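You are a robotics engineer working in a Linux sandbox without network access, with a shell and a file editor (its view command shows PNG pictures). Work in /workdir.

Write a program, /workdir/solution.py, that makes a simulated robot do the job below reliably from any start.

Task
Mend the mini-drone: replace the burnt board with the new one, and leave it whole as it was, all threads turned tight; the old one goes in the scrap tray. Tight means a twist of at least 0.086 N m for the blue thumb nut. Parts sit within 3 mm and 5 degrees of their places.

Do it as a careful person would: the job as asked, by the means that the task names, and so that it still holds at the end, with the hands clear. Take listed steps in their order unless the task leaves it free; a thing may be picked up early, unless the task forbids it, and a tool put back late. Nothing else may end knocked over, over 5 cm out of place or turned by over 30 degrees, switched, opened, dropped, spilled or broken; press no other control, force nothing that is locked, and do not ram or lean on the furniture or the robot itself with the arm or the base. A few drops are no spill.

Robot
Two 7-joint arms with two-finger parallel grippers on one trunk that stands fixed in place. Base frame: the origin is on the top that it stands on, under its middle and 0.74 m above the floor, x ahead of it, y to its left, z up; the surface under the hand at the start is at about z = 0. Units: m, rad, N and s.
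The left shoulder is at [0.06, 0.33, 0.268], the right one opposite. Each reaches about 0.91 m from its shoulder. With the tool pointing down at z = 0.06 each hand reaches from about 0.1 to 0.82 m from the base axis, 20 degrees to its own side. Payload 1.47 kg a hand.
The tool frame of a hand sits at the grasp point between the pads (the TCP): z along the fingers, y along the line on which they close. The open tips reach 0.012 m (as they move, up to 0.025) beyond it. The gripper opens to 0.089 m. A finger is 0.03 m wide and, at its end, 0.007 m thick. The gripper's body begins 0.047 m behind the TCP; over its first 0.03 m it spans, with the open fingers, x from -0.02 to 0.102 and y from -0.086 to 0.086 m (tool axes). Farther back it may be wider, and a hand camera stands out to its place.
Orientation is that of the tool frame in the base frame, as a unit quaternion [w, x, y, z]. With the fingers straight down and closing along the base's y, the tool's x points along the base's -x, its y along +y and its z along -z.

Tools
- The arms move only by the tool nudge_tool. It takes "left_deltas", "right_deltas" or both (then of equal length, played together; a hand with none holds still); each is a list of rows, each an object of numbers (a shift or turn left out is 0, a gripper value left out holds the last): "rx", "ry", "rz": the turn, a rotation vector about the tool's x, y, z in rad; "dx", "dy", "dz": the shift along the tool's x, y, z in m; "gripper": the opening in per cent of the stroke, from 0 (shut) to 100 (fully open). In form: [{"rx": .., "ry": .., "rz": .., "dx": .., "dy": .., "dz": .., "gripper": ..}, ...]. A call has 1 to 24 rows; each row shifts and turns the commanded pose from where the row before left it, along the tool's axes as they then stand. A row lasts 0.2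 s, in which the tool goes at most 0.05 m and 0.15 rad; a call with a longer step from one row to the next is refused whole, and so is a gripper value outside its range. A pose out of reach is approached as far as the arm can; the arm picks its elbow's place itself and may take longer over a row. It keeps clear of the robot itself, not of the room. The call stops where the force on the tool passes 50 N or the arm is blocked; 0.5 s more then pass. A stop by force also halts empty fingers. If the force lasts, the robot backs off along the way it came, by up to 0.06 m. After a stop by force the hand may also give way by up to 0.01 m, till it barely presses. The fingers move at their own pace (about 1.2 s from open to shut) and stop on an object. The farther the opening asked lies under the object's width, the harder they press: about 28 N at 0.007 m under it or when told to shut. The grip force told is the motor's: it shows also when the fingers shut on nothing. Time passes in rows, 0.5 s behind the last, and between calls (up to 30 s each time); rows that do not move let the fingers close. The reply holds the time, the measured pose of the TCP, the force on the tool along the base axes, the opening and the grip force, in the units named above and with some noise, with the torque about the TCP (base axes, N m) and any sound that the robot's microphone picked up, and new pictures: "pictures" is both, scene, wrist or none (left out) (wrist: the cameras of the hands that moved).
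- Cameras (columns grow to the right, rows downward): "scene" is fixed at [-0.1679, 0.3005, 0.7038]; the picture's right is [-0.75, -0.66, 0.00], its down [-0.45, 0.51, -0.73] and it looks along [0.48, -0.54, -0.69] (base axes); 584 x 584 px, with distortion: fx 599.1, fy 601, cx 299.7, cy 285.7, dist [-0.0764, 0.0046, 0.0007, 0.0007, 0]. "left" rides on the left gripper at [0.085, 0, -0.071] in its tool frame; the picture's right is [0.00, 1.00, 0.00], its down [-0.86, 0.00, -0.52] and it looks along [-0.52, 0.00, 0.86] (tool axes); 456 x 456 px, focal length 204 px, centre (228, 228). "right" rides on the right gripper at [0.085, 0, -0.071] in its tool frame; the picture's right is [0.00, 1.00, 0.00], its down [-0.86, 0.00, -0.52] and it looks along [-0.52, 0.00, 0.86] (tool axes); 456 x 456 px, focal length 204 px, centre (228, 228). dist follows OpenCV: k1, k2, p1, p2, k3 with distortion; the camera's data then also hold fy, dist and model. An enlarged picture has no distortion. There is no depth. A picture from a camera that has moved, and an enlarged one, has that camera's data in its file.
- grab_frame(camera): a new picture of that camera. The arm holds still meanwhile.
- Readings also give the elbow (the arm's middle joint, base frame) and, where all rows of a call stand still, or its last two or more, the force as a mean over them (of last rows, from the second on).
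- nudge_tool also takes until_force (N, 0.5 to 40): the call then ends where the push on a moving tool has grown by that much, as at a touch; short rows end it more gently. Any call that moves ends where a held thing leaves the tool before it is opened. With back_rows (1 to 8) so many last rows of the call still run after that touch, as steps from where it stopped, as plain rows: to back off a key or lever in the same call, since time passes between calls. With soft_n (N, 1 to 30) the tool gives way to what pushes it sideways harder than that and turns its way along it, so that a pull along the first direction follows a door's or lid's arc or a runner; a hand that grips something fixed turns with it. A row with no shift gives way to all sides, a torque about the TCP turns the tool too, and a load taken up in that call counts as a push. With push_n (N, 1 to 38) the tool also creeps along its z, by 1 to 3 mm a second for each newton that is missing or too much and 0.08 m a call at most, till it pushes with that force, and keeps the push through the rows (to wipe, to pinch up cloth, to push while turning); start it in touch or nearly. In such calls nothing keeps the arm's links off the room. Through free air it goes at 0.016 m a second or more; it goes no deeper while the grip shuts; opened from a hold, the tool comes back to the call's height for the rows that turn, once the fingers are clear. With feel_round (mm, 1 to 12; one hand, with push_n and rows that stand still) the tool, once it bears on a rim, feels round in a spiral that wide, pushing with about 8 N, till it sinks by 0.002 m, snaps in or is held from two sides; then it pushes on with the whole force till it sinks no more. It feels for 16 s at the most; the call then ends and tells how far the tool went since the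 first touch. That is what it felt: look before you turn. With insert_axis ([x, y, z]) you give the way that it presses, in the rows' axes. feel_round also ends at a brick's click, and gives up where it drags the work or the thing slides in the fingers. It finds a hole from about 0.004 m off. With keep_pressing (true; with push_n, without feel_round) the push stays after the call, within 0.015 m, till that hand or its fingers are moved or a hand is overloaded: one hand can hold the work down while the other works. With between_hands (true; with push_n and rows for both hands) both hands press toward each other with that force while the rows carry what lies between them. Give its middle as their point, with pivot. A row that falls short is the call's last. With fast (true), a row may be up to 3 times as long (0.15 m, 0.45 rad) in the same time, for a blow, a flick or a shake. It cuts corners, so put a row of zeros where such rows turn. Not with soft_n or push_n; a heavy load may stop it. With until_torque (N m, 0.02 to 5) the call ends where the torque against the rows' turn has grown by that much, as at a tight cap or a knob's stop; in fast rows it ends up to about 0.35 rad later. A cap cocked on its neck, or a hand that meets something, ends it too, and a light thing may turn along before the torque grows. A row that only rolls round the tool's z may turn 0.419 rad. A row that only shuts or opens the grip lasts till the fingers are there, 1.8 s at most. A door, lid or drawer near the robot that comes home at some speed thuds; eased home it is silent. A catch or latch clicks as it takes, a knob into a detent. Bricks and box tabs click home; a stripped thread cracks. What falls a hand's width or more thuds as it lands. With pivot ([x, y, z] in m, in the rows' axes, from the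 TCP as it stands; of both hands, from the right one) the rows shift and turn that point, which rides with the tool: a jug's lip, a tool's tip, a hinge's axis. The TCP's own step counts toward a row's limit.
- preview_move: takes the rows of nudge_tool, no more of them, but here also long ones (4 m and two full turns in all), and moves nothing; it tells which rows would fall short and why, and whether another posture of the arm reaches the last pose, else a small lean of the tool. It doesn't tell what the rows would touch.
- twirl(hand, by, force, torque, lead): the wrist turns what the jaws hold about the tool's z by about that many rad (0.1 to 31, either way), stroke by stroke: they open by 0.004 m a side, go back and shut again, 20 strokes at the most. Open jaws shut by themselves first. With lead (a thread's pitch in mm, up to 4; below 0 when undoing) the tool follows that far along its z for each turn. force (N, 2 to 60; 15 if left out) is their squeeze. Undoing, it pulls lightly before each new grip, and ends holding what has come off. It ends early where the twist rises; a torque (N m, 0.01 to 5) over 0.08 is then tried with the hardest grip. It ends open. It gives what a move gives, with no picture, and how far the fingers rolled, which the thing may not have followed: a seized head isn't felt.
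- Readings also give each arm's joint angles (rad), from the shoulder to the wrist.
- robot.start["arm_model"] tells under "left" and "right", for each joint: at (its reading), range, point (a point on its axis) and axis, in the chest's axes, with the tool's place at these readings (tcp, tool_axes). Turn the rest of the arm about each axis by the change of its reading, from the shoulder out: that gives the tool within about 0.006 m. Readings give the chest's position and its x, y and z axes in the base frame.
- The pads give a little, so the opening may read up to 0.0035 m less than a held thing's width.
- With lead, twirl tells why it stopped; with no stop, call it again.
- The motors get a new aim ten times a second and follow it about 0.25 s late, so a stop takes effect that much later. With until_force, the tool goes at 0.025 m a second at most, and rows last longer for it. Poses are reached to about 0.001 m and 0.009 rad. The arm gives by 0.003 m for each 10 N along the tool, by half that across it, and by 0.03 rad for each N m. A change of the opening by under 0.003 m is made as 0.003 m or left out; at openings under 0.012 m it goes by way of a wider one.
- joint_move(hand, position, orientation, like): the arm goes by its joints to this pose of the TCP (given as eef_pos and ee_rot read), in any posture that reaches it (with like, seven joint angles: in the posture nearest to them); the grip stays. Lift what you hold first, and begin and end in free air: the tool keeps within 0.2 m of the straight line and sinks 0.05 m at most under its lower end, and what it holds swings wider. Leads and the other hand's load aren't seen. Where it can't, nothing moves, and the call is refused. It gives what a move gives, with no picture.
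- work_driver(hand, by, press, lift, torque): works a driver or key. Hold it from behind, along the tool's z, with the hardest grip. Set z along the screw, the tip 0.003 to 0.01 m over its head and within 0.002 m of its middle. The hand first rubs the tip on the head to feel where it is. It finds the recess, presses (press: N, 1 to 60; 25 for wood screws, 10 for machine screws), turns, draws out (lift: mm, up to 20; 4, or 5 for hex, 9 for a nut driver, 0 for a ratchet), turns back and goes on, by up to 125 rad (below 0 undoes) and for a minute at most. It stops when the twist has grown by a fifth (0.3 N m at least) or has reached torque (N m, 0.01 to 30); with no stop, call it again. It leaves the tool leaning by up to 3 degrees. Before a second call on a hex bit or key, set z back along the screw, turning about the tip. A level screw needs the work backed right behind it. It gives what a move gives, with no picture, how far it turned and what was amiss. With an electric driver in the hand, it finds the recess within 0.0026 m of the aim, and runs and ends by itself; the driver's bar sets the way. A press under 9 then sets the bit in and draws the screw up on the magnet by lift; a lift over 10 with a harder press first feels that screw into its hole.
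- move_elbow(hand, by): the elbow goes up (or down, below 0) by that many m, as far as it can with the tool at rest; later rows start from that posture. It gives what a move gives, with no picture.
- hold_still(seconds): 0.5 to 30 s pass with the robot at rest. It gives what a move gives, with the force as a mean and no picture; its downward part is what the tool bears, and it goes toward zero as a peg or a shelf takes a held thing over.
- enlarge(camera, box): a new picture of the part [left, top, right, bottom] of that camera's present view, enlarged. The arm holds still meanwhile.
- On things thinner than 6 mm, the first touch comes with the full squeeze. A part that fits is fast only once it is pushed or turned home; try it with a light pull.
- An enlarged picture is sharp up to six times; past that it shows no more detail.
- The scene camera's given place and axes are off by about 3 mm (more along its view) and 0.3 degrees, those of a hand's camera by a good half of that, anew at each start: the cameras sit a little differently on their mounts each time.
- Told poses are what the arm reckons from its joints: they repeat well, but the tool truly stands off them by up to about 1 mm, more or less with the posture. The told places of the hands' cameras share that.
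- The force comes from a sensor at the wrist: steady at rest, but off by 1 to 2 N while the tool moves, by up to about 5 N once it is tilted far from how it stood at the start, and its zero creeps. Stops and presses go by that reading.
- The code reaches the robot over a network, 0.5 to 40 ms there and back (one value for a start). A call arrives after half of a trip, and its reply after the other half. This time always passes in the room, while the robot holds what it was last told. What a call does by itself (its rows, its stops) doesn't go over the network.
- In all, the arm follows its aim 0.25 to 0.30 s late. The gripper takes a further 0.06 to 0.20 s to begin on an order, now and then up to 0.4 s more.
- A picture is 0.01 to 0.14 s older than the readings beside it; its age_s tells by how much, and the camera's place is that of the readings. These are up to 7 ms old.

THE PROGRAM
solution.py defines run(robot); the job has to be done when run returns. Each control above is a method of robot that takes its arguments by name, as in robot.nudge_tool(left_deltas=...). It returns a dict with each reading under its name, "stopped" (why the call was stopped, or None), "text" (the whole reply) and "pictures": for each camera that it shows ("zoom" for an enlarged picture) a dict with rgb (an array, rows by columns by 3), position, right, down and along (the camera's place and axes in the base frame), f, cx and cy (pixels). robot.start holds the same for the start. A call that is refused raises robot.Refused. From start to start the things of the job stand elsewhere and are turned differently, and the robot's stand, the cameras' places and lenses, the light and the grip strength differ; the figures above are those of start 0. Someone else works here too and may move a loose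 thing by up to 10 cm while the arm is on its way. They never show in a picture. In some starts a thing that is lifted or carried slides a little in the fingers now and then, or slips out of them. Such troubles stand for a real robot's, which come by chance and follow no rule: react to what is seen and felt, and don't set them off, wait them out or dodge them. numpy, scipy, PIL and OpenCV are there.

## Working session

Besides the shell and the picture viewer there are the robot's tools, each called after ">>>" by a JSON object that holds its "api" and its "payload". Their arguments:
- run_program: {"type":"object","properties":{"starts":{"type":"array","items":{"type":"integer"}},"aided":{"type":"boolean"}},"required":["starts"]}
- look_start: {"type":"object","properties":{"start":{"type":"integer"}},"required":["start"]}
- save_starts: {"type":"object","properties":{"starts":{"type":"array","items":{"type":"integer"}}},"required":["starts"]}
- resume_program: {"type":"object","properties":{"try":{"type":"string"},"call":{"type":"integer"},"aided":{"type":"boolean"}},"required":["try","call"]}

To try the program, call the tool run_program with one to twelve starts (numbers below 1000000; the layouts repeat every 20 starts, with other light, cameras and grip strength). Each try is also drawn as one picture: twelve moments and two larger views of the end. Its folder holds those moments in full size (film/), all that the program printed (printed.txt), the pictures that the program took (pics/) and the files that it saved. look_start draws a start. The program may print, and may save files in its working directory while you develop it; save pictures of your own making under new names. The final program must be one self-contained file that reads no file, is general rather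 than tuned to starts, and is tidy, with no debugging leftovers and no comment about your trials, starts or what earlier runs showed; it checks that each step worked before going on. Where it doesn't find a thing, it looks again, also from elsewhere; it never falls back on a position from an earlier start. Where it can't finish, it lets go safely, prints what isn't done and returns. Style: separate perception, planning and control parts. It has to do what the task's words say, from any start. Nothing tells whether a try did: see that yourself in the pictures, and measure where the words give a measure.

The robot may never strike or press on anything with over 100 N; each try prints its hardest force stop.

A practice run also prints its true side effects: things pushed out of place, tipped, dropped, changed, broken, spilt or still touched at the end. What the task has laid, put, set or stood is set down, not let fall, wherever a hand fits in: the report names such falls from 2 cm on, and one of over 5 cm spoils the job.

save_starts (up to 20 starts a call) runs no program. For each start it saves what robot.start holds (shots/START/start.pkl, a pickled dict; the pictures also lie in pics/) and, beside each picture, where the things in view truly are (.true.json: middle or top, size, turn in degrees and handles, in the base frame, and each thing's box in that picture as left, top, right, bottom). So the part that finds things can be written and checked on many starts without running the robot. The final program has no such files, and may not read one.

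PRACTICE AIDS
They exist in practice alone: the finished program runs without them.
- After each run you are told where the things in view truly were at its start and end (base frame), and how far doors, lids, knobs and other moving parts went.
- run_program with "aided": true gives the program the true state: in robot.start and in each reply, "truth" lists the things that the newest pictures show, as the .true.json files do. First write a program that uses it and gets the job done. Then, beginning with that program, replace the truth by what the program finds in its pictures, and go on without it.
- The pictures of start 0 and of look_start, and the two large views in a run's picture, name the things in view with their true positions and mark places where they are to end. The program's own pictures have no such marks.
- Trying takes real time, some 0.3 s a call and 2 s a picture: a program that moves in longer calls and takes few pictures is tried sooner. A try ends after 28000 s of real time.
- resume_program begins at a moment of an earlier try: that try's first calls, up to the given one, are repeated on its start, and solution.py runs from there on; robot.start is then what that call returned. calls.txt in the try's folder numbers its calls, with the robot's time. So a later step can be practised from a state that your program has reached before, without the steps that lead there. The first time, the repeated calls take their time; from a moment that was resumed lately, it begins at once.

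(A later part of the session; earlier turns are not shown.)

```bash
cd /workdir; ls; ls runs dev src; wc -l src/*
```

```text
__pycache__
build.sh
dev
layouts.txt
pics
runs
shots
solution.py
src
start0
view
dev:
base.py
e1.py
e2.py
e3.py
e4.py
e5.py
e6.py
e7.py
lg.sh
lib.py
sheet.py
sub.py
tt.py
wrap.py
x1.py
x2.py

runs:
002_start0
003_start0
004_start0
005_start0
006_start0
007_start0
008_start0
009_start1
009_start13
009_start3
009_start4
009_start5
009_start9
010_start0
010_start1
010_start4
010_start5
011_start2
011_start4
011_start5
011_start9
012_start2
012_start5

src:
00_head.py
10_models.py
20_fit.py
30_table.py
40_plan.py
50_control.py
60_job.py
  103 src/00_head.py
  177 src/10_models.py
  133 src/20_fit.py
  194 src/30_table.py
  191 src/40_plan.py
  135 src/50_control.py
  389 src/60_job.py
 1322 total
```

```bash
cd /workdir; cat src/00_head.py src/10_models.py src/20_fit.py
```

```text
"""Mend the mini-drone: swap its burnt board for the new one and close it up again.

The left hand does the work; the right arm is only moved out of its way.

Parts of this file:
  geometry    rigid poses as 4 x 4 matrices
  models      shapes and sizes of the parts
  perception  colour maps of the table, and edge fits of the models in close pictures
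  planning    arm postures, free places on the table and grasps
  control     guarded moves, grips and screwing strokes
  job         the steps of the repair, each one checked before the next
"""
import itertools
import re

import cv2
import numpy as np
from scipy.spatial.transform import Rotation

MM = 1e-3


class Trouble(Exception):
    """The job can't be finished."""


class Setback(Trouble):
    """A step went wrong, and may be tried again."""


# ======================================================================================
# Geometry
# ======================================================================================

def turn(vector):
    return Rotation.from_rotvec(vector).as_matrix()


def turn_vector(matrix):
    return Rotation.from_matrix(matrix[:3, :3]).as_rotvec()


def pose(place=(0, 0, 0), axes=np.eye(3)):
    out = np.eye(4)
    out[:3, :3], out[:3, 3] = axes, place
    return out


def level(place, yaw):
    return pose(place, turn([0, 0, yaw]))


def inverse(frame):
    return np.linalg.inv(frame)


def carry(frame, points):
    return np.asarray(points, float) @ frame[:3, :3].T + frame[:3, 3]


def shifted(frame, by):
    return pose(frame[:3, 3] + by, frame[:3, :3])


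def raised(frame, by):
    return shifted(frame, [0, 0, by])


def box(x_range, y_range, z_range):
    return np.array(list(itertools.product(x_range, y_range, z_range)))


def wrap(angle):
    return (angle + np.pi) % (2 * np.pi) - np.pi


def heading(angle):
    return np.array([np.cos(angle), np.sin(angle), 0.0])


def yaw_of(frame):
    return np.arctan2(frame[1, 0], frame[0, 0])


def tilt_of(frame):
    return np.arccos(np.clip(frame[2, 2], -1, 1))


def flat_gap(a, b):
    return float(np.hypot(a[0] - b[0], a[1] - b[1]))


FINGERS_DOWN = np.diag([-1.0, 1.0, -1.0])


def tool_pose(place, yaw):
    """Fingers straight down; the hand camera stands behind the TCP and looks toward yaw."""
    return pose(place, turn([0, 0, yaw]) @ FINGERS_DOWN)


def tool_yaw(frame):
    return np.arctan2(-frame[0, 1], frame[1, 1])


# ======================================================================================
# Models (millimetres; origin in the middle of the underside, x toward the drone's nose)
# ======================================================================================

PLATE_Z = 0.033           # the drone's top plate above the table
STUD_X = 0.031            # the two studs, from the drone's middle
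STUD_HEIGHT = 0.028
PAD_HEIGHT = 0.008
TRAY_FLOOR = 0.004
THREAD_LEAD = 0.0007 / (2 * np.pi)      # per radian

# Mixes of red, green and blue that are high on one side of an edge and low on the other.
LIGHT, TEAL, BLUE, GOLD, RED = range(5)
MIXES = np.array([[0.33, 0.34, 0.33], [-1.0, 1.4, -0.4], [0.0, -1.0, 1.0], [0.7, 0.3, -0.6], [1.0, -0.6, -0.4]],
                 np.float32)


def rectangle(x0, x1, y0, y1):
    return np.array([[x0, y0], [x1, y0], [x1, y1], [x0, y1]], float)


def disc(x, y, radius, corners=24):
    angle = np.arange(corners) * 2 * np.pi / corners
    return np.c_[x + radius * np.cos(angle), y + radius * np.sin(angle)]


def rounded(half_x, half_y, radius):
    arcs = []
    for quarter, (sx, sy) in enumerate([(1, 1), (-1, 1), (-1, -1), (1, -1)]):
        angle = (quarter + np.linspace(0, 1, 7)) * np.pi / 2
        arcs.append(np.c_[sx * (half_x - radius) + radius * np.cos(angle),
                          sy * (half_y - radius) + radius * np.sin(angle)])
    return np.vstack(arcs)


def arrow(tail, neck, tip, shaft, head):
    return np.array([[tail, -shaft], [neck, -shaft], [neck, -head], [tip, 0],
                     [neck, head], [neck, shaft], [tail, shaft]], float)


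class Model:
    """The edges of a part that a camera can find, and a plain painting of it from above.

    Each edge sample has a place, a tangent with the higher value of its colour mix on the
    left, and may be seen only from eyes that face (+1) or don't face (-1) its wall.
    """

    def __init__(self, name, size):
        self.name, self.size = name, np.array(size) * MM
        self.samples, self.posts, self.paints = [], [], []

    def edge(self, outline, z, mix, step=1.5, hole=False, facing=0):
        for a, b in zip(outline, np.roll(outline, -1, axis=0)):
            length = np.linalg.norm(b - a)
            count = max(1, int(length / step + 0.01))
            along = (b - a) / length
            for point in a + np.outer((np.arange(count) + 0.5) / count, b - a):
                self.samples.append([*(point * MM), z * MM, *(-along if hole else along), 0, mix, facing])

    def wall(self, outline, bottom, top, mix, step=1.5):
        """The silhouette of an upright prism."""
        self.edge(outline, top, mix, step, facing=-1)
        self.edge(outline, bottom, mix, step, facing=1)

    def post(self, x, y, radius, bottom, top, mix):
        """The two sides of an upright cylinder."""
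        self.posts.append((np.array([x, y]) * MM, radius * MM, np.arange(bottom, top, 1.0) * MM, mix))

    def paint(self, outline, colour):
        self.paints.append((outline * MM, colour))

    def edges_from(self, eye):
        """Places, tangents and mixes of the edges that an eye (in the part's frame) sees."""
        rows = np.array(self.samples).reshape(-1, 8)
        sight = eye - rows[:, :3]
        faces = (rows[:, 4] * sight[:, 0] - rows[:, 3] * sight[:, 1]) / np.linalg.norm(sight, axis=1)
        rows = [rows[(rows[:, 7] == 0) | (rows[:, 7] * faces > 0.03)]]
        for middle, radius, heights, mix in self.posts:
            toward = eye[:2] - middle
            if np.linalg.norm(toward) > 0.25 * eye[2]:
                side = np.array([-toward[1], toward[0]]) / np.linalg.norm(toward)
                rows += [[[*(middle + sign * radius * side), z, 0, 0, sign, mix, 0] for z in heights]
                         for sign in (1, -1)]
        rows = np.vstack(rows)
        return rows[:, :3], rows[:, 3:6], rows[:, 6].astype(int)

    def picture(self, yaw, grain):
        """The painting turned by yaw, at grain metres a pixel, and its mask."""
        fine = 4
        half = int(max(np.linalg.norm(outline, axis=1).max() for outline, _ in self.paints) / grain) + 1
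        canvas = np.zeros(((2 * half + 1) * fine,) * 2 + (4,), np.uint8)
        for outline, colour in self.paints:
            points = (outline @ turn([0, 0, yaw])[:2, :2].T / grain + half + 0.5) * fine - 0.5
            cv2.fillPoly(canvas, [np.round(points).astype(np.int32)], (*colour, 255))
        canvas = cv2.resize(canvas, (2 * half + 1,) * 2, interpolation=cv2.INTER_AREA).astype(np.float32)
        return canvas[..., :3], (canvas[..., 3] > 250).astype(np.float32)


def board_model():
    board = Model("board", (34, 34, 9))
    board.paint(rounded(17, 17, 3.5), (25, 70, 45))
    board.paint(rectangle(-6.5, 10.5, -7.5, 7.5), (30, 30, 36))
    board.paint(rectangle(-17, -11.2, -4.3, 4.3), (130, 130, 130))
    board.paint(rectangle(14.6, 17, -8.5, 8.5), (140, 125, 50))
    mark = arrow(-4.63, 1.2, 8.72, 2.08, 5.77)
    board.paint(mark, (195, 190, 180))
    board.edge(mark, 7.9, LIGHT, step=0.8)
    for side in (1, -1):
        socket = rectangle(-8.82, 8.82, *sorted((side * 12.8, side * 17.28)))
        board.paint(socket, (185, 180, 165))
        board.wall(socket, 4.8, 8.7, LIGHT)
        for end in (1, -1):
            board.paint(disc(end * 12.75, side * 12.75, 3), (25, 55, 95))
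            board.edge(disc(end * 12.75, side * 12.75, 3, 16), 8.8, BLUE, facing=-1)
            board.edge(disc(end * 12.75, side * 12.75, 1.42, 10), 8.8, BLUE, hole=True)
    for y in np.arange(-4, 5) * 1.98:
        board.edge(rectangle(14.77, 17.19, y - 0.66, y + 0.66), 4.8, GOLD, step=2)
    return board


def canopy_model():
    canopy = Model("canopy", (84, 45, 20))
    canopy.wall(rounded(42.08, 22.55, 9), 0, 20, TEAL, step=3)
    for x in np.arange(-15, 16, 6):
        canopy.edge(rectangle(x - 1.2, x + 1.2, -14, 14), 20, TEAL, step=3, hole=True)
    return canopy


def nut_model():
    nut = Model("thumb nut", (16, 16, 12))
    nut.wall(disc(0, 0, 8.06, 48), 3.9, 11.35, BLUE)
    nut.post(0, 0, 8.06, 4.5, 11, BLUE)
    nut.edge(disc(0, 0, 2.65, 12), 12, LIGHT, hole=True)
    return nut


def tray_model():
    tray = Model("tray", (100, 100, 22))
    tray.wall(rounded(49.5, 49.5, 8), 0, 22, RED, step=4)
    return tray


def plate_model(bare):
    """The drone's top plate with its studs; the arrow on it shows only while it is bare."""
    plate = Model("plate", (91, 48, 28))
    plate.edge(rounded(45.3, 24, 9), 0, LIGHT, step=3, hole=True, facing=-1)
    for end in (1, -1):
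        plate.post(end * 31, 0, 2.14, 3, 25, LIGHT)
        plate.wall(disc(end * 31, 0, 2.1, 20), 0, 27, LIGHT)
    if bare:
        mark = arrow(-8.24, -1.02, 8.36, 2.61, 7.2)
        plate.paint(rectangle(-20, 20, -20, 20), (40, 42, 50))
        plate.paint(mark, (220, 220, 220))
        plate.edge(mark, 0.35, LIGHT, step=0.8)
    return plate


def drone_model():
    """The ducted frame as it looks from above, with or without what sits on its plate."""
    drone = Model("drone", (190, 190, 33))
    drone.paint(disc(0, 0, 70), (110, 105, 100))
    for x, y in rectangle(-48, 48, -48, 48):
        drone.paint(disc(x, y, 52), (150, 145, 135))
    drone.paint(rectangle(-8, 8, -55, 55), (55, 55, 58))
    for x, y in rectangle(-48, 48, -48, 48):
        drone.paint(disc(x, y, 47), (175, 172, 168))
        drone.paint(disc(x, y, 43), (105, 92, 90))
        drone.paint(disc(x, y, 32), (95, 58, 68))
        drone.paint(disc(x, y, 12), (28, 28, 32))
    drone.paint(rounded(45, 24, 9), (32, 48, 52))
    return drone


BOARD, CANOPY, NUT, TRAY, DRONE = board_model(), canopy_model(), nut_model(), tray_model(), drone_model()
PLATE, BARE_PLATE = plate_model(bare=False), plate_model(bare=True)


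# ======================================================================================
# Perception: pictures and edge fits
# ======================================================================================

class View:
    """A picture with its camera.

    mount corrects the told camera in its own axes; in_the_way lists the corners of boxes
    (the gripper and its load) that hide part of the picture.
    """

    def __init__(self, picture, mount=np.zeros(6), in_the_way=()):
        self.rgb = np.asarray(picture["rgb"], np.float32)
        axes = np.array([picture["right"], picture["down"], picture["along"]], float).T
        self.told = pose(picture["position"], Rotation.from_matrix(axes).as_matrix())
        self.focal = np.array([picture["f"], picture.get("fy", picture["f"])])
        self.centre = np.array([picture["cx"], picture["cy"]]) - 0.5
        self.bend = picture.get("dist", (0, 0))[:2]
        self.mixed = cv2.GaussianBlur(self.rgb @ MIXES.T, (0, 0), 1.0)
        self.correct(mount)
        self.open = np.ones(self.rgb.shape[:2], np.uint8)
        for corners in in_the_way:
            cv2.fillConvexPoly(self.open, cv2.convexHull(self.project(corners).clip(-1e4, 1e4).astype(np.int32)), 0)

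    def correct(self, mount):
        self.mount = np.array(mount, float)
        self.camera = self.told @ pose(mount[:3], turn(mount[3:]))
        self.eye = self.camera[:3, 3]

    def project(self, points):
        local = (points - self.eye) @ self.camera[:3, :3]
        flat = local[..., :2] / np.maximum(local[..., 2:], 1e-3)
        spread = np.minimum((flat ** 2).sum(-1, keepdims=True), 1.0)
        return flat * (1 + self.bend[0] * spread + self.bend[1] * spread ** 2) * self.focal + self.centre

    def grain_at(self, point):
        """Metres a pixel at that point."""
        return float((point - self.eye) @ self.camera[:3, 2] / self.focal[0])

    def shows(self, pixels):
        last = np.array(self.rgb.shape[1::-1]) - 1
        cells = np.round(pixels).clip(0, last).astype(int)
        return np.all((pixels > 1) & (pixels < last - 1), axis=-1) & (self.open[cells[..., 1], cells[..., 0]] > 0)


def find_edges(view, model, frame, reach):
    """Look across each model edge, up to reach metres to either side, for the picture's edge.

    Gives the samples in view, their normals in the picture, where along the normal
    the edge lies, and whether one was found.
    """
    points, tangents, mixes = model.edges_from(carry(inverse(frame), view.eye))
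    pixels = view.project(carry(frame, points))
    shown = view.shows(pixels)
    points, tangents, mixes, pixels = points[shown], tangents[shown], mixes[shown], pixels[shown]
    if len(points) == 0:
        return points, pixels, np.zeros(0), np.zeros(0, bool)
    along = view.project(carry(frame, points + 1e-4 * tangents)) - pixels
    along /= np.linalg.norm(along, axis=1, keepdims=True) + 1e-12
    outward = np.c_[-along[:, 1], along[:, 0]]
    span = max(2.0, reach / view.grain_at(frame[:3, 3]))
    offsets = np.arange(-np.ceil(span) - 2, np.ceil(span) + 2.1, 0.5)
    grid = (pixels[:, None] + offsets[None, :, None] * outward[:, None]).astype(np.float32)
    rows = np.arange(len(points))
    profile = cv2.remap(view.mixed, grid[..., 0], grid[..., 1], cv2.INTER_LINEAR,
                        borderMode=cv2.BORDER_REPLICATE)[rows, :, mixes]
    fall, offsets = profile[:, :-4] - profile[:, 4:], offsets[2:-2]
    peak = (fall[:, 1:-1] >= fall[:, :-2]) & (fall[:, 1:-1] > fall[:, 2:])
    best = 1 + np.argmax(peak * fall[:, 1:-1] * np.exp(-0.5 * (offsets[1:-1] / span) ** 2), axis=1)
    before, top, after = fall[rows, best - 1], fall[rows, best], fall[rows, best + 1]
    found = peak[rows, best - 1] & (top > 4)
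    for mix in set(mixes):
        found[mixes == mix] &= top[mixes == mix] > 0.2 * np.percentile(top[mixes == mix], 80)
    offset = offsets[best] + 0.25 * (after - before) / np.maximum(2 * top - before - after, 1e-6) * found
    return points, outward, (pixels * outward).sum(1) + offset, found


def edge_misses(view, frame, edges):
    """How far, in metres, the found edges lie from the model's."""
    points, outward, where, _ = edges
    return (where - (view.project(carry(frame, points)) * outward).sum(1)) * view.grain_at(frame[:3, 3])


def support(views, model, frame):
    """The share of the model's edges that the pictures bear out."""
    hits = []
    for view in views:
        edges = find_edges(view, model, frame, 0.8 * MM)
        near = max(0.25 * MM, 0.7 * view.grain_at(frame[:3, 3]))
        hits.append(edges[3] & (np.abs(edge_misses(view, frame, edges)) < near))
    hits = np.concatenate(hits)
    return hits.sum() / max(len(hits), 30)


# How far a fit may stray from its guess: along the part's x, y and z, and turning about them.
FREE = np.array([0.02, 0.02, 0.01, 0.5, 0.5, 0.5])
LYING = np.array([0.02, 0.02, 0.003, 2e-4, 2e-4, 0.5])
AT_HEIGHT = np.array([0.02, 0.02, 2e-5, 2e-4, 2e-4, 0.5])
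IN_JAWS = np.array([0.005, 0.001, 0.005, 0.002, 0.2, 0.01])
MOUNT_SLACK = np.array([0.002, 0.002, 0.002, 0.003, 0.003, 0.003])


def fit(views, model, guess, slack=FREE, reach=2.5 * MM, with_mount=False):
    """Move the model from its guess till its edges lie on those in the pictures.

    With with_mount the hand camera's mount is corrected too. Gives the pose and its support.
    """
    def apply(values):
        if with_mount:
            for view in views:
                view.correct(values[6:])
        return guess @ pose(values[:3], turn(values[3:6]))

    def misses(values):
        frame = apply(values)
        return np.concatenate([edge_misses(view, frame, found)[found[3]] for view, found in zip(views, edges)])

    values = np.r_[np.zeros(6), views[0].mount] if with_mount else np.zeros(6)
    slack = np.r_[slack, MOUNT_SLACK] if with_mount else slack
    for span in np.geomspace(reach, 0.5 * MM, 7):
        edges = [find_edges(view, model, apply(values), span) for view in views]
        if sum(found[3].sum() for found in edges) < 12:
            return apply(values), 0.0
        for _ in range(3):
            miss = misses(values)
            slope = np.array([misses(values + step) - miss for step in 1e-6 * np.eye(len(values))]).T / 1e-6
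            weight = 1 / (1 + (miss / (0.3 * span)) ** 2) ** 2 / (0.6 * span) ** 2
            values = values - np.linalg.solve(slope.T @ (weight[:, None] * slope) + np.diag(slack ** -2.0),
                                              slope.T @ (weight * miss) + values / slack ** 2)
    frame = apply(values)
    return frame, support(views, model, frame)
```

```bash
cd /workdir; cat src/30_table.py src/40_plan.py
```

```text
# ======================================================================================
# Perception: the table from above
# ======================================================================================

class Grid:
    """Square cells on a level plane; columns run along the base's x and rows along its y."""

    def __init__(self, x0, x1, y0, y1, grain):
        self.corner, self.grain = np.array([x0, y0]), grain
        self.x, self.y = np.meshgrid(np.arange(x0, x1, grain), np.arange(y0, y1, grain))

    def place(self, cell):
        return self.corner + np.asarray(cell) * self.grain

    def read(self, layer, points):
        cells = np.round((np.asarray(points)[..., :2] - self.corner) / self.grain).astype(int)
        return layer[cells[..., 1].clip(0, layer.shape[0] - 1), cells[..., 0].clip(0, layer.shape[1] - 1)]

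    def near(self, point, radius):
        return np.hypot(self.x - point[0], self.y - point[1]) < radius

    def under(self, frame, half_x, half_y):
        along, dx, dy = heading(yaw_of(frame)), self.x - frame[0, 3], self.y - frame[1, 3]
        return (np.abs(dx * along[0] + dy * along[1]) < half_x) & (np.abs(dy * along[0] - dx * along[1]) < half_y)

    def brush(self, width):
        return cv2.getStructuringElement(cv2.MORPH_ELLIPSE, (2 * round(width / self.grain / 2) + 1,) * 2)

    def depth_in(self, mask):
        return cv2.distanceTransform(mask.astype(np.uint8), cv2.DIST_L2, 5) * self.grain

    def flatten(self, view, z):
        """The picture laid onto the plane at height z, and the cells that it shows."""
        pixels = view.project(np.stack([self.x, self.y, np.full_like(self.x, z)], -1)).astype(np.float32)
        shrink = self.grain / view.grain_at(np.array([self.x.mean(), self.y.mean(), z]))
        rgb = cv2.GaussianBlur(view.rgb, (0, 0), 0.4 * shrink) if shrink > 1.5 else view.rgb
        rgb = cv2.remap(rgb, pixels[..., 0], pixels[..., 1], cv2.INTER_LINEAR, borderMode=cv2.BORDER_REPLICATE)
        return rgb, view.shows(pixels)


TABLE = Grid(0.0, 0.58, -0.50, 0.28, 1.5 * MM)


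def patch(point, half, grain=0.6 * MM):
    return Grid(point[0] - half, point[0] + half, point[1] - half, point[1] + half, grain)


def coloured(rgb, name):
    red, green, blue = np.moveaxis(rgb + 3, -1, 0)
    if name == "teal":
        return (green > 1.7 * red) & (blue > 0.75 * green) & (blue < 1.3 * green) & (green > 30)
    if name == "blue":
        return (blue > 1.45 * green) & (blue > 2 * red) & (blue > 45)
    if name == "red":
        return (red > 1.9 * green) & (blue < 1.25 * green) & (red > 40)
    if name == "pink":
        return (red > 1.25 * green) & (red < 2.1 * green) & (blue > 1.03 * green) & (green > 45)
    return (red > 1.5 * green) & (green > 1.25 * blue) & (red > 28)         # scorched brown


def blobs(grid, view, z, colour, least, most, gaps=0.005):
    """Patches of that colour and area on the plane z, as level poses with x along their length."""
    rgb, shown = grid.flatten(view, z)
    mask = (coloured(cv2.GaussianBlur(rgb, (0, 0), 0.7), colour) & shown).astype(np.uint8)
    mask = cv2.morphologyEx(mask, cv2.MORPH_CLOSE, grid.brush(gaps))
    found = []
    for outline in cv2.findContours(mask, cv2.RETR_EXTERNAL, cv2.CHAIN_APPROX_NONE)[0]:
        area = (cv2.contourArea(cv2.convexHull(outline)) + len(outline) / 2) * grid.grain ** 2
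        if least < area < most:
            middle, (wide, high), angle = cv2.minAreaRect(outline)
            score = 1 - abs(np.log(area / np.sqrt(least * most))) / np.log(most / least)
            found.append((score, level([*grid.place(middle), z], np.radians(angle + 90 * (high > wide)))))
    return sorted(found, key=lambda item: -item[0])


def likenesses(grid, view, z, model, where, step, count, full_turn=2 * np.pi):
    """The places on the plane z that look most like the model's painting, with their scores."""
    rgb, shown = grid.flatten(view, z)
    best, best_yaw = np.full(shown.shape, -1.0), np.zeros(shown.shape)
    for yaw in np.arange(0, full_turn - 1e-6, step):
        painting, mask = model.picture(yaw, grid.grain)
        mean = (painting * mask[..., None]).sum((0, 1)) / mask.sum()
        pattern = (painting - mean) * mask[..., None]
        agree = sum(cv2.filter2D(rgb[..., c], -1, pattern[..., c]) for c in range(3))
        spread = cv2.filter2D((rgb ** 2).sum(-1), -1, mask) - (cv2.filter2D(rgb, -1, mask) ** 2).sum(-1) / mask.sum()
        score = agree / np.sqrt((pattern ** 2).sum() * (np.maximum(spread, 0) + 150 * mask.sum()))
        best_yaw[score > best] = yaw
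        best = np.maximum(best, score)
    best[~(shown & where)] = -1
    found = []
    for _ in range(count):
        row, column = np.unravel_index(np.argmax(best), best.shape)
        place = grid.place((column, row))
        found.append((best[row, column], level([*place, z], best_yaw[row, column])))
        best[grid.near(place, 0.6 * model.size[0])] = -1
    return found


def sightings(grid, view, model, z, where=True):
    """Where a part that stands at height z may be, best first, as (score, pose)."""
    coarse = grid.grain > 1 * MM
    if model is CANOPY:
        found = blobs(grid, view, z + 0.01, "teal", 0.0022, 0.0075)
    elif model is NUT:
        found = blobs(grid, view, z + 0.007, "blue", 0.00009, 0.0006, gaps=0.003)
    elif model is DRONE:
        found = likenesses(grid, view, z + 0.028, model, where, np.radians(7.5), 2, np.pi)
    elif model is BOARD:
        found = likenesses(grid, view, z + 0.007, model, where, np.radians(15 if coarse else 10), 4 if coarse else 2)
    else:
        found = likenesses(grid, view, z, model, where, np.radians(6), 1)
    where = np.broadcast_to(where, grid.x.shape)
    return [(score, level([*frame[:2, 3], z], yaw_of(frame))) for score, frame in found
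            if score > 0.3 and grid.read(where, frame[:2, 3])]


def agreed(per_view, gap=0.02):
    """Sightings of several views merged; those that several views share come first."""
    merged = []
    for score, frame in sorted(sum(per_view, []), key=lambda item: -item[0]):
        same = [item for item in merged if flat_gap(item[1][:2, 3], frame[:2, 3]) < gap]
        if same:
            same[0][0] += score
        else:
            merged.append([score, frame])
    return sorted(merged, key=lambda item: -item[0])


def bare_table(views):
    """The cells that show plain table in every view that has them."""
    seen, taken = np.zeros((2,) + TABLE.x.shape, bool)
    for view in views:
        rgb, shown = TABLE.flatten(view, 0.0)
        rgb = cv2.GaussianBlur(rgb, (0, 0), 0.8) + 5
        light = rgb.mean(-1)
        tint = rgb / light[..., None]
        middle = shown & (TABLE.x < 0.4)
        if middle.sum() < 1000:
            continue
        stained = np.abs(tint - np.median(tint[middle], axis=0)).max(-1) > 0.11
        dark = light < 0.45 * np.median(light[middle])
        marked = np.abs(light / cv2.GaussianBlur(light, (0, 0), 2.5) - 1) > 0.055
        seen |= shown
        taken |= shown & (stained | dark | marked)
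    taken = cv2.morphologyEx(taken.astype(np.uint8), cv2.MORPH_CLOSE, TABLE.brush(0.02))
    count, labels, stats, _ = cv2.connectedComponentsWithStats(taken)
    specks = stats[:, cv2.CC_STAT_AREA] * TABLE.grain ** 2 < 3e-5
    return seen & ((taken == 0) | specks[labels])


def scorched_area(view, board):
    """Square metres of brown burn marks on a board."""
    grid = patch(board[:2, 3], 0.02, 0.3 * MM)
    rgb, shown = grid.flatten(view, board[2, 3] + 0.007)
    brown = coloured(cv2.GaussianBlur(rgb, (0, 0), 1.0), "brown") & shown & grid.under(board, 0.013, 0.015)
    return cv2.morphologyEx(brown.astype(np.uint8), cv2.MORPH_OPEN, grid.brush(1.2 * MM)).sum() * grid.grain ** 2


def recognise(views, part, guess, slack):
    """The part's pose in close pictures of the place where it was guessed to be, or None."""
    model = part.model
    reach = 0.02 if model is NUT and part.mounted else 0.035 + 0.6 * model.size[0]
    seen = sightings(patch(guess[:2, 3], reach), views[0], model, guess[2, 3])
    for _, start in sorted(seen, key=lambda item: flat_gap(item[1][:2, 3], guess[:2, 3]) - 0.1 * item[0]):
        if model is NUT or model is CANOPY and np.cos(yaw_of(start) - yaw_of(guess)) < 0:
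            start = level(start[:3, 3], yaw_of(guess) if model is NUT else yaw_of(start) + np.pi)
        frame, share = fit_in_depth(views, model, fit(views[:1], model, start, AT_HEIGHT)[0], slack)
        if share > 0.55 and (part.burnt is None or part.burnt == (scorched_area(views[0], frame) > 2e-5)):
            return frame
    return None


def mount_from(views, frames):
    """The part's true place and the shift of the camera that explain where views at several yaws saw it."""
    yaws = [turn([0, 0, yaw_of(view.told)]) for view in views]
    terms = np.vstack([np.c_[np.eye(2), -yaw[:2, :2]] for yaw in yaws])
    x, y, across, along = np.linalg.lstsq(terms, np.ravel([frame[:2, 3] for frame in frames]), rcond=None)[0]
    return np.array([x, y]), np.r_[views[0].told[:3, :3].T @ yaws[0] @ [across, along, 0], 0, 0, 0]


def fit_in_depth(views, model, start, slack):
    """Fit a part whose height and tilt are open, from starts along the first camera's line of sight."""
    sight = views[0].eye - start[:3, 3]
    tilts = [(0, 0)] + [(0.3 * x, 0.3 * y) for x, y in rectangle(-0.7, 0.7, -0.7, 0.7) if slack is FREE and model is BOARD]
    best = start, 0.0
    for (about_x, about_y), rise in itertools.product(tilts, (0, 0.006, -0.006)):
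        guess = shifted(start, sight * rise / sight[2]) @ pose(axes=turn([about_x, about_y, 0]))
        best = max(best, fit(views, model, guess, slack), key=lambda item: item[1])
        if best[1] > 0.78:
            break
    frame, share = best
    return (frame, share) if tilt_of(frame) > 0.05 else (level(frame[:3, 3], yaw_of(frame)), share)


# ======================================================================================
# Planning
# ======================================================================================

MAST = np.array([0.0, 0.0])
LEFT_SHOULDER = np.array([0.06, 0.33])
RIGHT_SHOULDER = np.array([0.06, -0.33])
CRUISE = 0.135            # height of the TCP at which hand and load pass over the work
STROKE = 0.089
FINGER_HALF_WIDTH, FINGER_THICKNESS = 0.015, 0.007
HAND_UNDERSIDE = np.vstack([box(np.linspace(-0.02, 0.035, 3), np.linspace(-0.086, 0.086, 7), [-0.047]),
                            box(np.linspace(0.055, 0.102, 3), np.linspace(-0.03, 0.03, 3), [-0.047])])


def tip_reach(opening):
    """How far the fingertips reach beyond the TCP."""
    return np.interp(opening, [0, 0.016, 0.034, 0.045, 0.06, 0.089], [0.0243, 0.0251, 0.0246, 0.0235, 0.0209, 0.0123])


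def easy_yaw(place):
    """The yaw of the tool at which the wrist's last joint stands in the middle of its range."""
    return np.pi + np.arctan2(place[1] - LEFT_SHOULDER[1], place[0] - LEFT_SHOULDER[0])


def wrist_angle(frame):
    return wrap(tool_yaw(frame) - easy_yaw(frame[:3, 3]))


def rows_along(poses, stride=0.03, swing=0.145):
    """The rows that take the tool through the poses without winding the wrist past its ends."""
    rows = []
    for start, end in zip(poses, poses[1:]):
        yaws = [easy_yaw(frame[:3, 3]) + wrist_angle(frame) for frame in (start, end)]
        leans = [turn([0, 0, -yaw]) @ frame[:3, :3] for yaw, frame in zip(yaws, (start, end))]
        lean, way = turn_vector(leans[0].T @ leans[1]), end[:3, 3] - start[:3, 3]
        count = int(max(np.linalg.norm(way) / stride, (abs(yaws[1] - yaws[0]) + np.linalg.norm(lean)) / swing)) + 1
        steps = [pose(start[:3, 3] + s * way, turn([0, 0, np.interp(s, [0, 1], yaws)]) @ leans[0] @ turn(s * lean))
                 for s in np.linspace(0, 1, count + 1)]
        for step in (inverse(a) @ b for a, b in zip(steps, steps[1:])):
            rows.append(dict(zip(("dx", "dy", "dz", "rx", "ry", "rz"), map(float, (*step[:3, 3], *turn_vector(step))))))
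    return rows


def route(start, goal):
    """Poses from start to goal: up, across where the hand is free to turn, and down."""
    def way_out(frame):
        above = raised(frame, max(0.0, CRUISE - frame[2, 3]))
        clear = above.copy()
        for column in (MAST, RIGHT_SHOULDER):
            clear[:2, 3] = column + (clear[:2, 3] - column) * max(1.0, 0.19 / flat_gap(clear[:2, 3], column))
        return [frame, above, clear]

    turning = np.linalg.norm(turn_vector(inverse(start) @ goal))
    if flat_gap(start[:2, 3], goal[:2, 3]) < 0.07 and turning < 0.35:
        top = max(start[2, 3], goal[2, 3])
        poses = [start, raised(start, top - start[2, 3]), raised(goal, top - goal[2, 3]), goal]
    else:
        poses = way_out(start) + way_out(goal)[::-1]
    return [start] + [a for a, b in zip(poses[1:], poses) if not np.allclose(a, b, atol=1e-3) and a is not goal] + [goal]


class Layout:
    """What a survey shows of the table: the tray, the pad, bare cells, and how high the rest may stand."""

    def __init__(self, views, drone):
        self.bare = bare_table(views)
        trays = agreed([blobs(TABLE, view, 0.012, "red", 0.006, 0.02) for view in views])
        pads = agreed([blobs(TABLE, view, PAD_HEIGHT, "pink", 0.004, 0.011) for view in views])
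        self.tray = trays[0][1] if trays else None
        self.pad = pads[0][1] if pads else None
        self.heights = np.zeros(TABLE.x.shape)
        known = TABLE.under(drone, 0.115, 0.115)
        for corner in carry(drone, box((-0.048, 0.048), (-0.048, 0.048), [0])):
            self.heights[TABLE.near(corner, 0.05)] = PLATE_Z + 0.003
        for frame, half, height in ((self.pad, 0.045, PAD_HEIGHT), (self.tray, 0.053, 0.022)):
            if frame is not None:
                known |= TABLE.under(frame, half + 0.012, half + 0.012)
                self.heights[TABLE.under(frame, half, half)] = height
        bulky = cv2.morphologyEx((~self.bare & ~known).astype(np.uint8), cv2.MORPH_OPEN, TABLE.brush(0.065)) > 0
        self.depth = TABLE.depth_in(bulky)
        self.heights[bulky] = np.minimum(0.06 + 1.3 * self.depth[bulky], 0.27)
        self.clearance, self.elbow_room = TABLE.depth_in(self.bare), TABLE.depth_in(~bulky)

    def crowding(self, frame):
        """How deep, in metres, the hand's body may dip into what stands around."""
        points = carry(frame, HAND_UNDERSIDE)
        return float(np.maximum(TABLE.read(self.heights, points) + 0.01 - points[:, 2], 0).mean())

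    def spot_for(self, radius, near, taken):
        """The handiest bare place for a part of that radius, away from the (place, radius) pairs in taken."""
        room = np.minimum.reduce([self.clearance] + [np.hypot(TABLE.x - place[0], TABLE.y - place[1]) - size
                                                     for place, size in taken])
        worth = (np.minimum(room, radius + 0.03) + 0.3 * np.minimum(self.elbow_room, 0.1)
                 - 0.1 * np.hypot(TABLE.x - near[0], TABLE.y - near[1]))
        usable = (room > radius + 0.005) & (TABLE.x > 0.1) & (TABLE.y > -0.4) & TABLE.near(LEFT_SHOULDER, 0.74)
        usable &= ~TABLE.near(MAST, 0.18) & ~TABLE.near(RIGHT_SHOULDER, 0.22) & ~TABLE.near(LEFT_SHOULDER, 0.3)
        if not usable.any():
            raise Trouble("there is no free place on the table")
        row, column = np.unravel_index(np.argmax(np.where(usable, worth, -1)), worth.shape)
        return np.array([*TABLE.place((column, row)), 0.0])


def awkwardness(frame, layout):
    """A cost for a pose of the tool: crowding, nearness to the robot's columns, a wrist near its ends."""
    body = carry(frame, HAND_UNDERSIDE)[:, :2]
    columns = sum(max(0.0, 0.1 - np.linalg.norm(body - column, axis=1).min()) for column in (MAST, RIGHT_SHOULDER))
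    wrist = abs(wrist_angle(frame))
    return 150 * layout.crowding(frame) + 25 * columns + 0.05 * wrist + 20 * max(0.0, wrist - 2.9)


def by_cost(options):
    return [option for _, option in sorted(options, key=lambda item: item[0])]


def lookouts(point, yaw, layout):
    """Pairs of tool poses whose camera looks down on the point from two sides, best first."""
    options = []
    for swing, (cost, leads) in itertools.product(np.arange(-3, 5) * np.pi / 4,
                                                  ((0, (0.06, 0)), (0.6, (0, -0.055)), (1.2, (-0.05, -0.1)))):
        pair = [tool_pose(point + lead * heading(yaw + swing) + [0, 0, 0.11], yaw + swing) for lead in leads]
        options.append((cost + 0.15 * abs(swing) + max(awkwardness(frame, layout) for frame in pair), pair))
    return by_cost(options)


def set_down_poses(spot, grip, yaw, layout):
    """Tool poses that stand the held part on the spot, best first."""
    options = []
    for swing in np.arange(-5, 7) * np.pi / 6:
        tool = level(spot, 0) @ inverse(grip)
        tool = level(spot, yaw + swing - tool_yaw(tool)) @ inverse(grip)
        options.append((0.1 * abs(swing) + awkwardness(tool, layout), tool))
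    return by_cost(options)


def tray_poses(tray, grip, layout):
    """Tool poses that lay the held board on the tray's floor, the fingers clear of its rim."""
    options = []
    for quarter, along, across, pitch in itertools.product(range(4), (0, 0.02, -0.02), (0, 0.01, -0.01), (0, 0.25, -0.25)):
        square = level([*tray[:2, 3], TRAY_FLOOR], yaw_of(tray) + quarter * np.pi / 2)
        tool = square @ pose([along, across, 0.017 * abs(pitch)], turn([0, pitch, 0])) @ inverse(grip)
        options.append((10 * abs(along) + 30 * abs(across) + 3 * abs(pitch) + awkwardness(tool, layout), tool))
    return by_cost(options)


def plain_grasp(part, frame, quarter=0):
    """The tool square over the part, its fingertips a little above the part's underside."""
    return frame @ tool_pose([0, 0, part.tip_height + tip_reach(part.width)], quarter * np.pi / 2)


def bite(part, tool, frame):
    """How much of the part's two sides the fingers would hold."""
    half, top = part.model.size[1] / 2, part.model.size[2]
    rim = carry(inverse(tool) @ frame, box(np.linspace(-half, half, 9), np.linspace(-half, half, 9), [top]))
    sides = [rim[(sign * rim[:, 1] > 0.6 * half) & (np.abs(rim[:, 0]) < FINGER_HALF_WIDTH)] for sign in (1, -1)]
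    return min(np.clip(tip_reach(part.width) - side[:, 2], 0, top).mean() if len(side) else 0.0 for side in sides)


def grasps(part, layout):
    """Tool poses that take a loose part, best first. The fingers keep off the table and the pad."""
    frame, tip = part.pose, tip_reach(part.width)
    upright = level(frame[:3, 3], yaw_of(frame))
    tilt = turn_vector(frame[:3, :3] @ upright[:3, :3].T)
    sides = np.outer([1, -1], [part.width / 2, part.opening / 2 + FINGER_THICKNESS]).ravel()
    tips = box(np.linspace(-FINGER_HALF_WIDTH, FINGER_HALF_WIDTH, 5), sides, [tip])
    options = []
    for quarter, follow, pitch in itertools.product(part.quarters, (1, 0.5, 0) if tilt_of(frame) else (1,),
                                                    (0, 0.3, -0.3, 0.5, -0.5)):
        axes = turn(follow * tilt) @ plain_grasp(part, upright, quarter)[:3, :3] @ turn([0, pitch, 0])
        tool = pose(carry(frame, [0, 0, part.tip_height]) - tip * axes[:, 2], axes)
        points = carry(tool, tips)
        ground = np.minimum(TABLE.read(layout.heights, points), frame[2, 3] + 0.04)
        tool = tool @ pose([0, 0, -max(0.0, (ground + 0.0015 - points[:, 2]).max()) / -axes[2, 2]])
        cost = 0.8 * (part.model is BOARD and quarter % 2) + 2 * abs(pitch) + 0.3 * (1 - follow)
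        options.append((cost + 600 * max(0.0, 0.0055 - bite(part, tool, frame)) + awkwardness(tool, layout), tool))
    return by_cost(options)


def held_as(part, tool):
    """The part's pose in the tool frame once the jaws have centred and squared it."""
    grip = inverse(tool) @ part.pose
    axis = grip[:3, np.argmax(np.abs(grip[1, :2]))]
    if part.model is NUT:
        axis = np.cross(grip[:3, 2], np.cross([0, 1, 0], grip[:3, 2]))
        side = axis / np.linalg.norm(axis)
        grip[:3, :2] = np.c_[np.cross(side, grip[:3, 2]), side]
        axis = side
    middle = carry(grip, [0, 0, part.model.size[2] / 2]) * [1, 0, 1]
    axes = turn(np.cross(axis, [0, np.sign(axis[1]), 0])) @ grip[:3, :3]
    return pose(middle - axes[:, 2] * part.model.size[2] / 2, axes)
```

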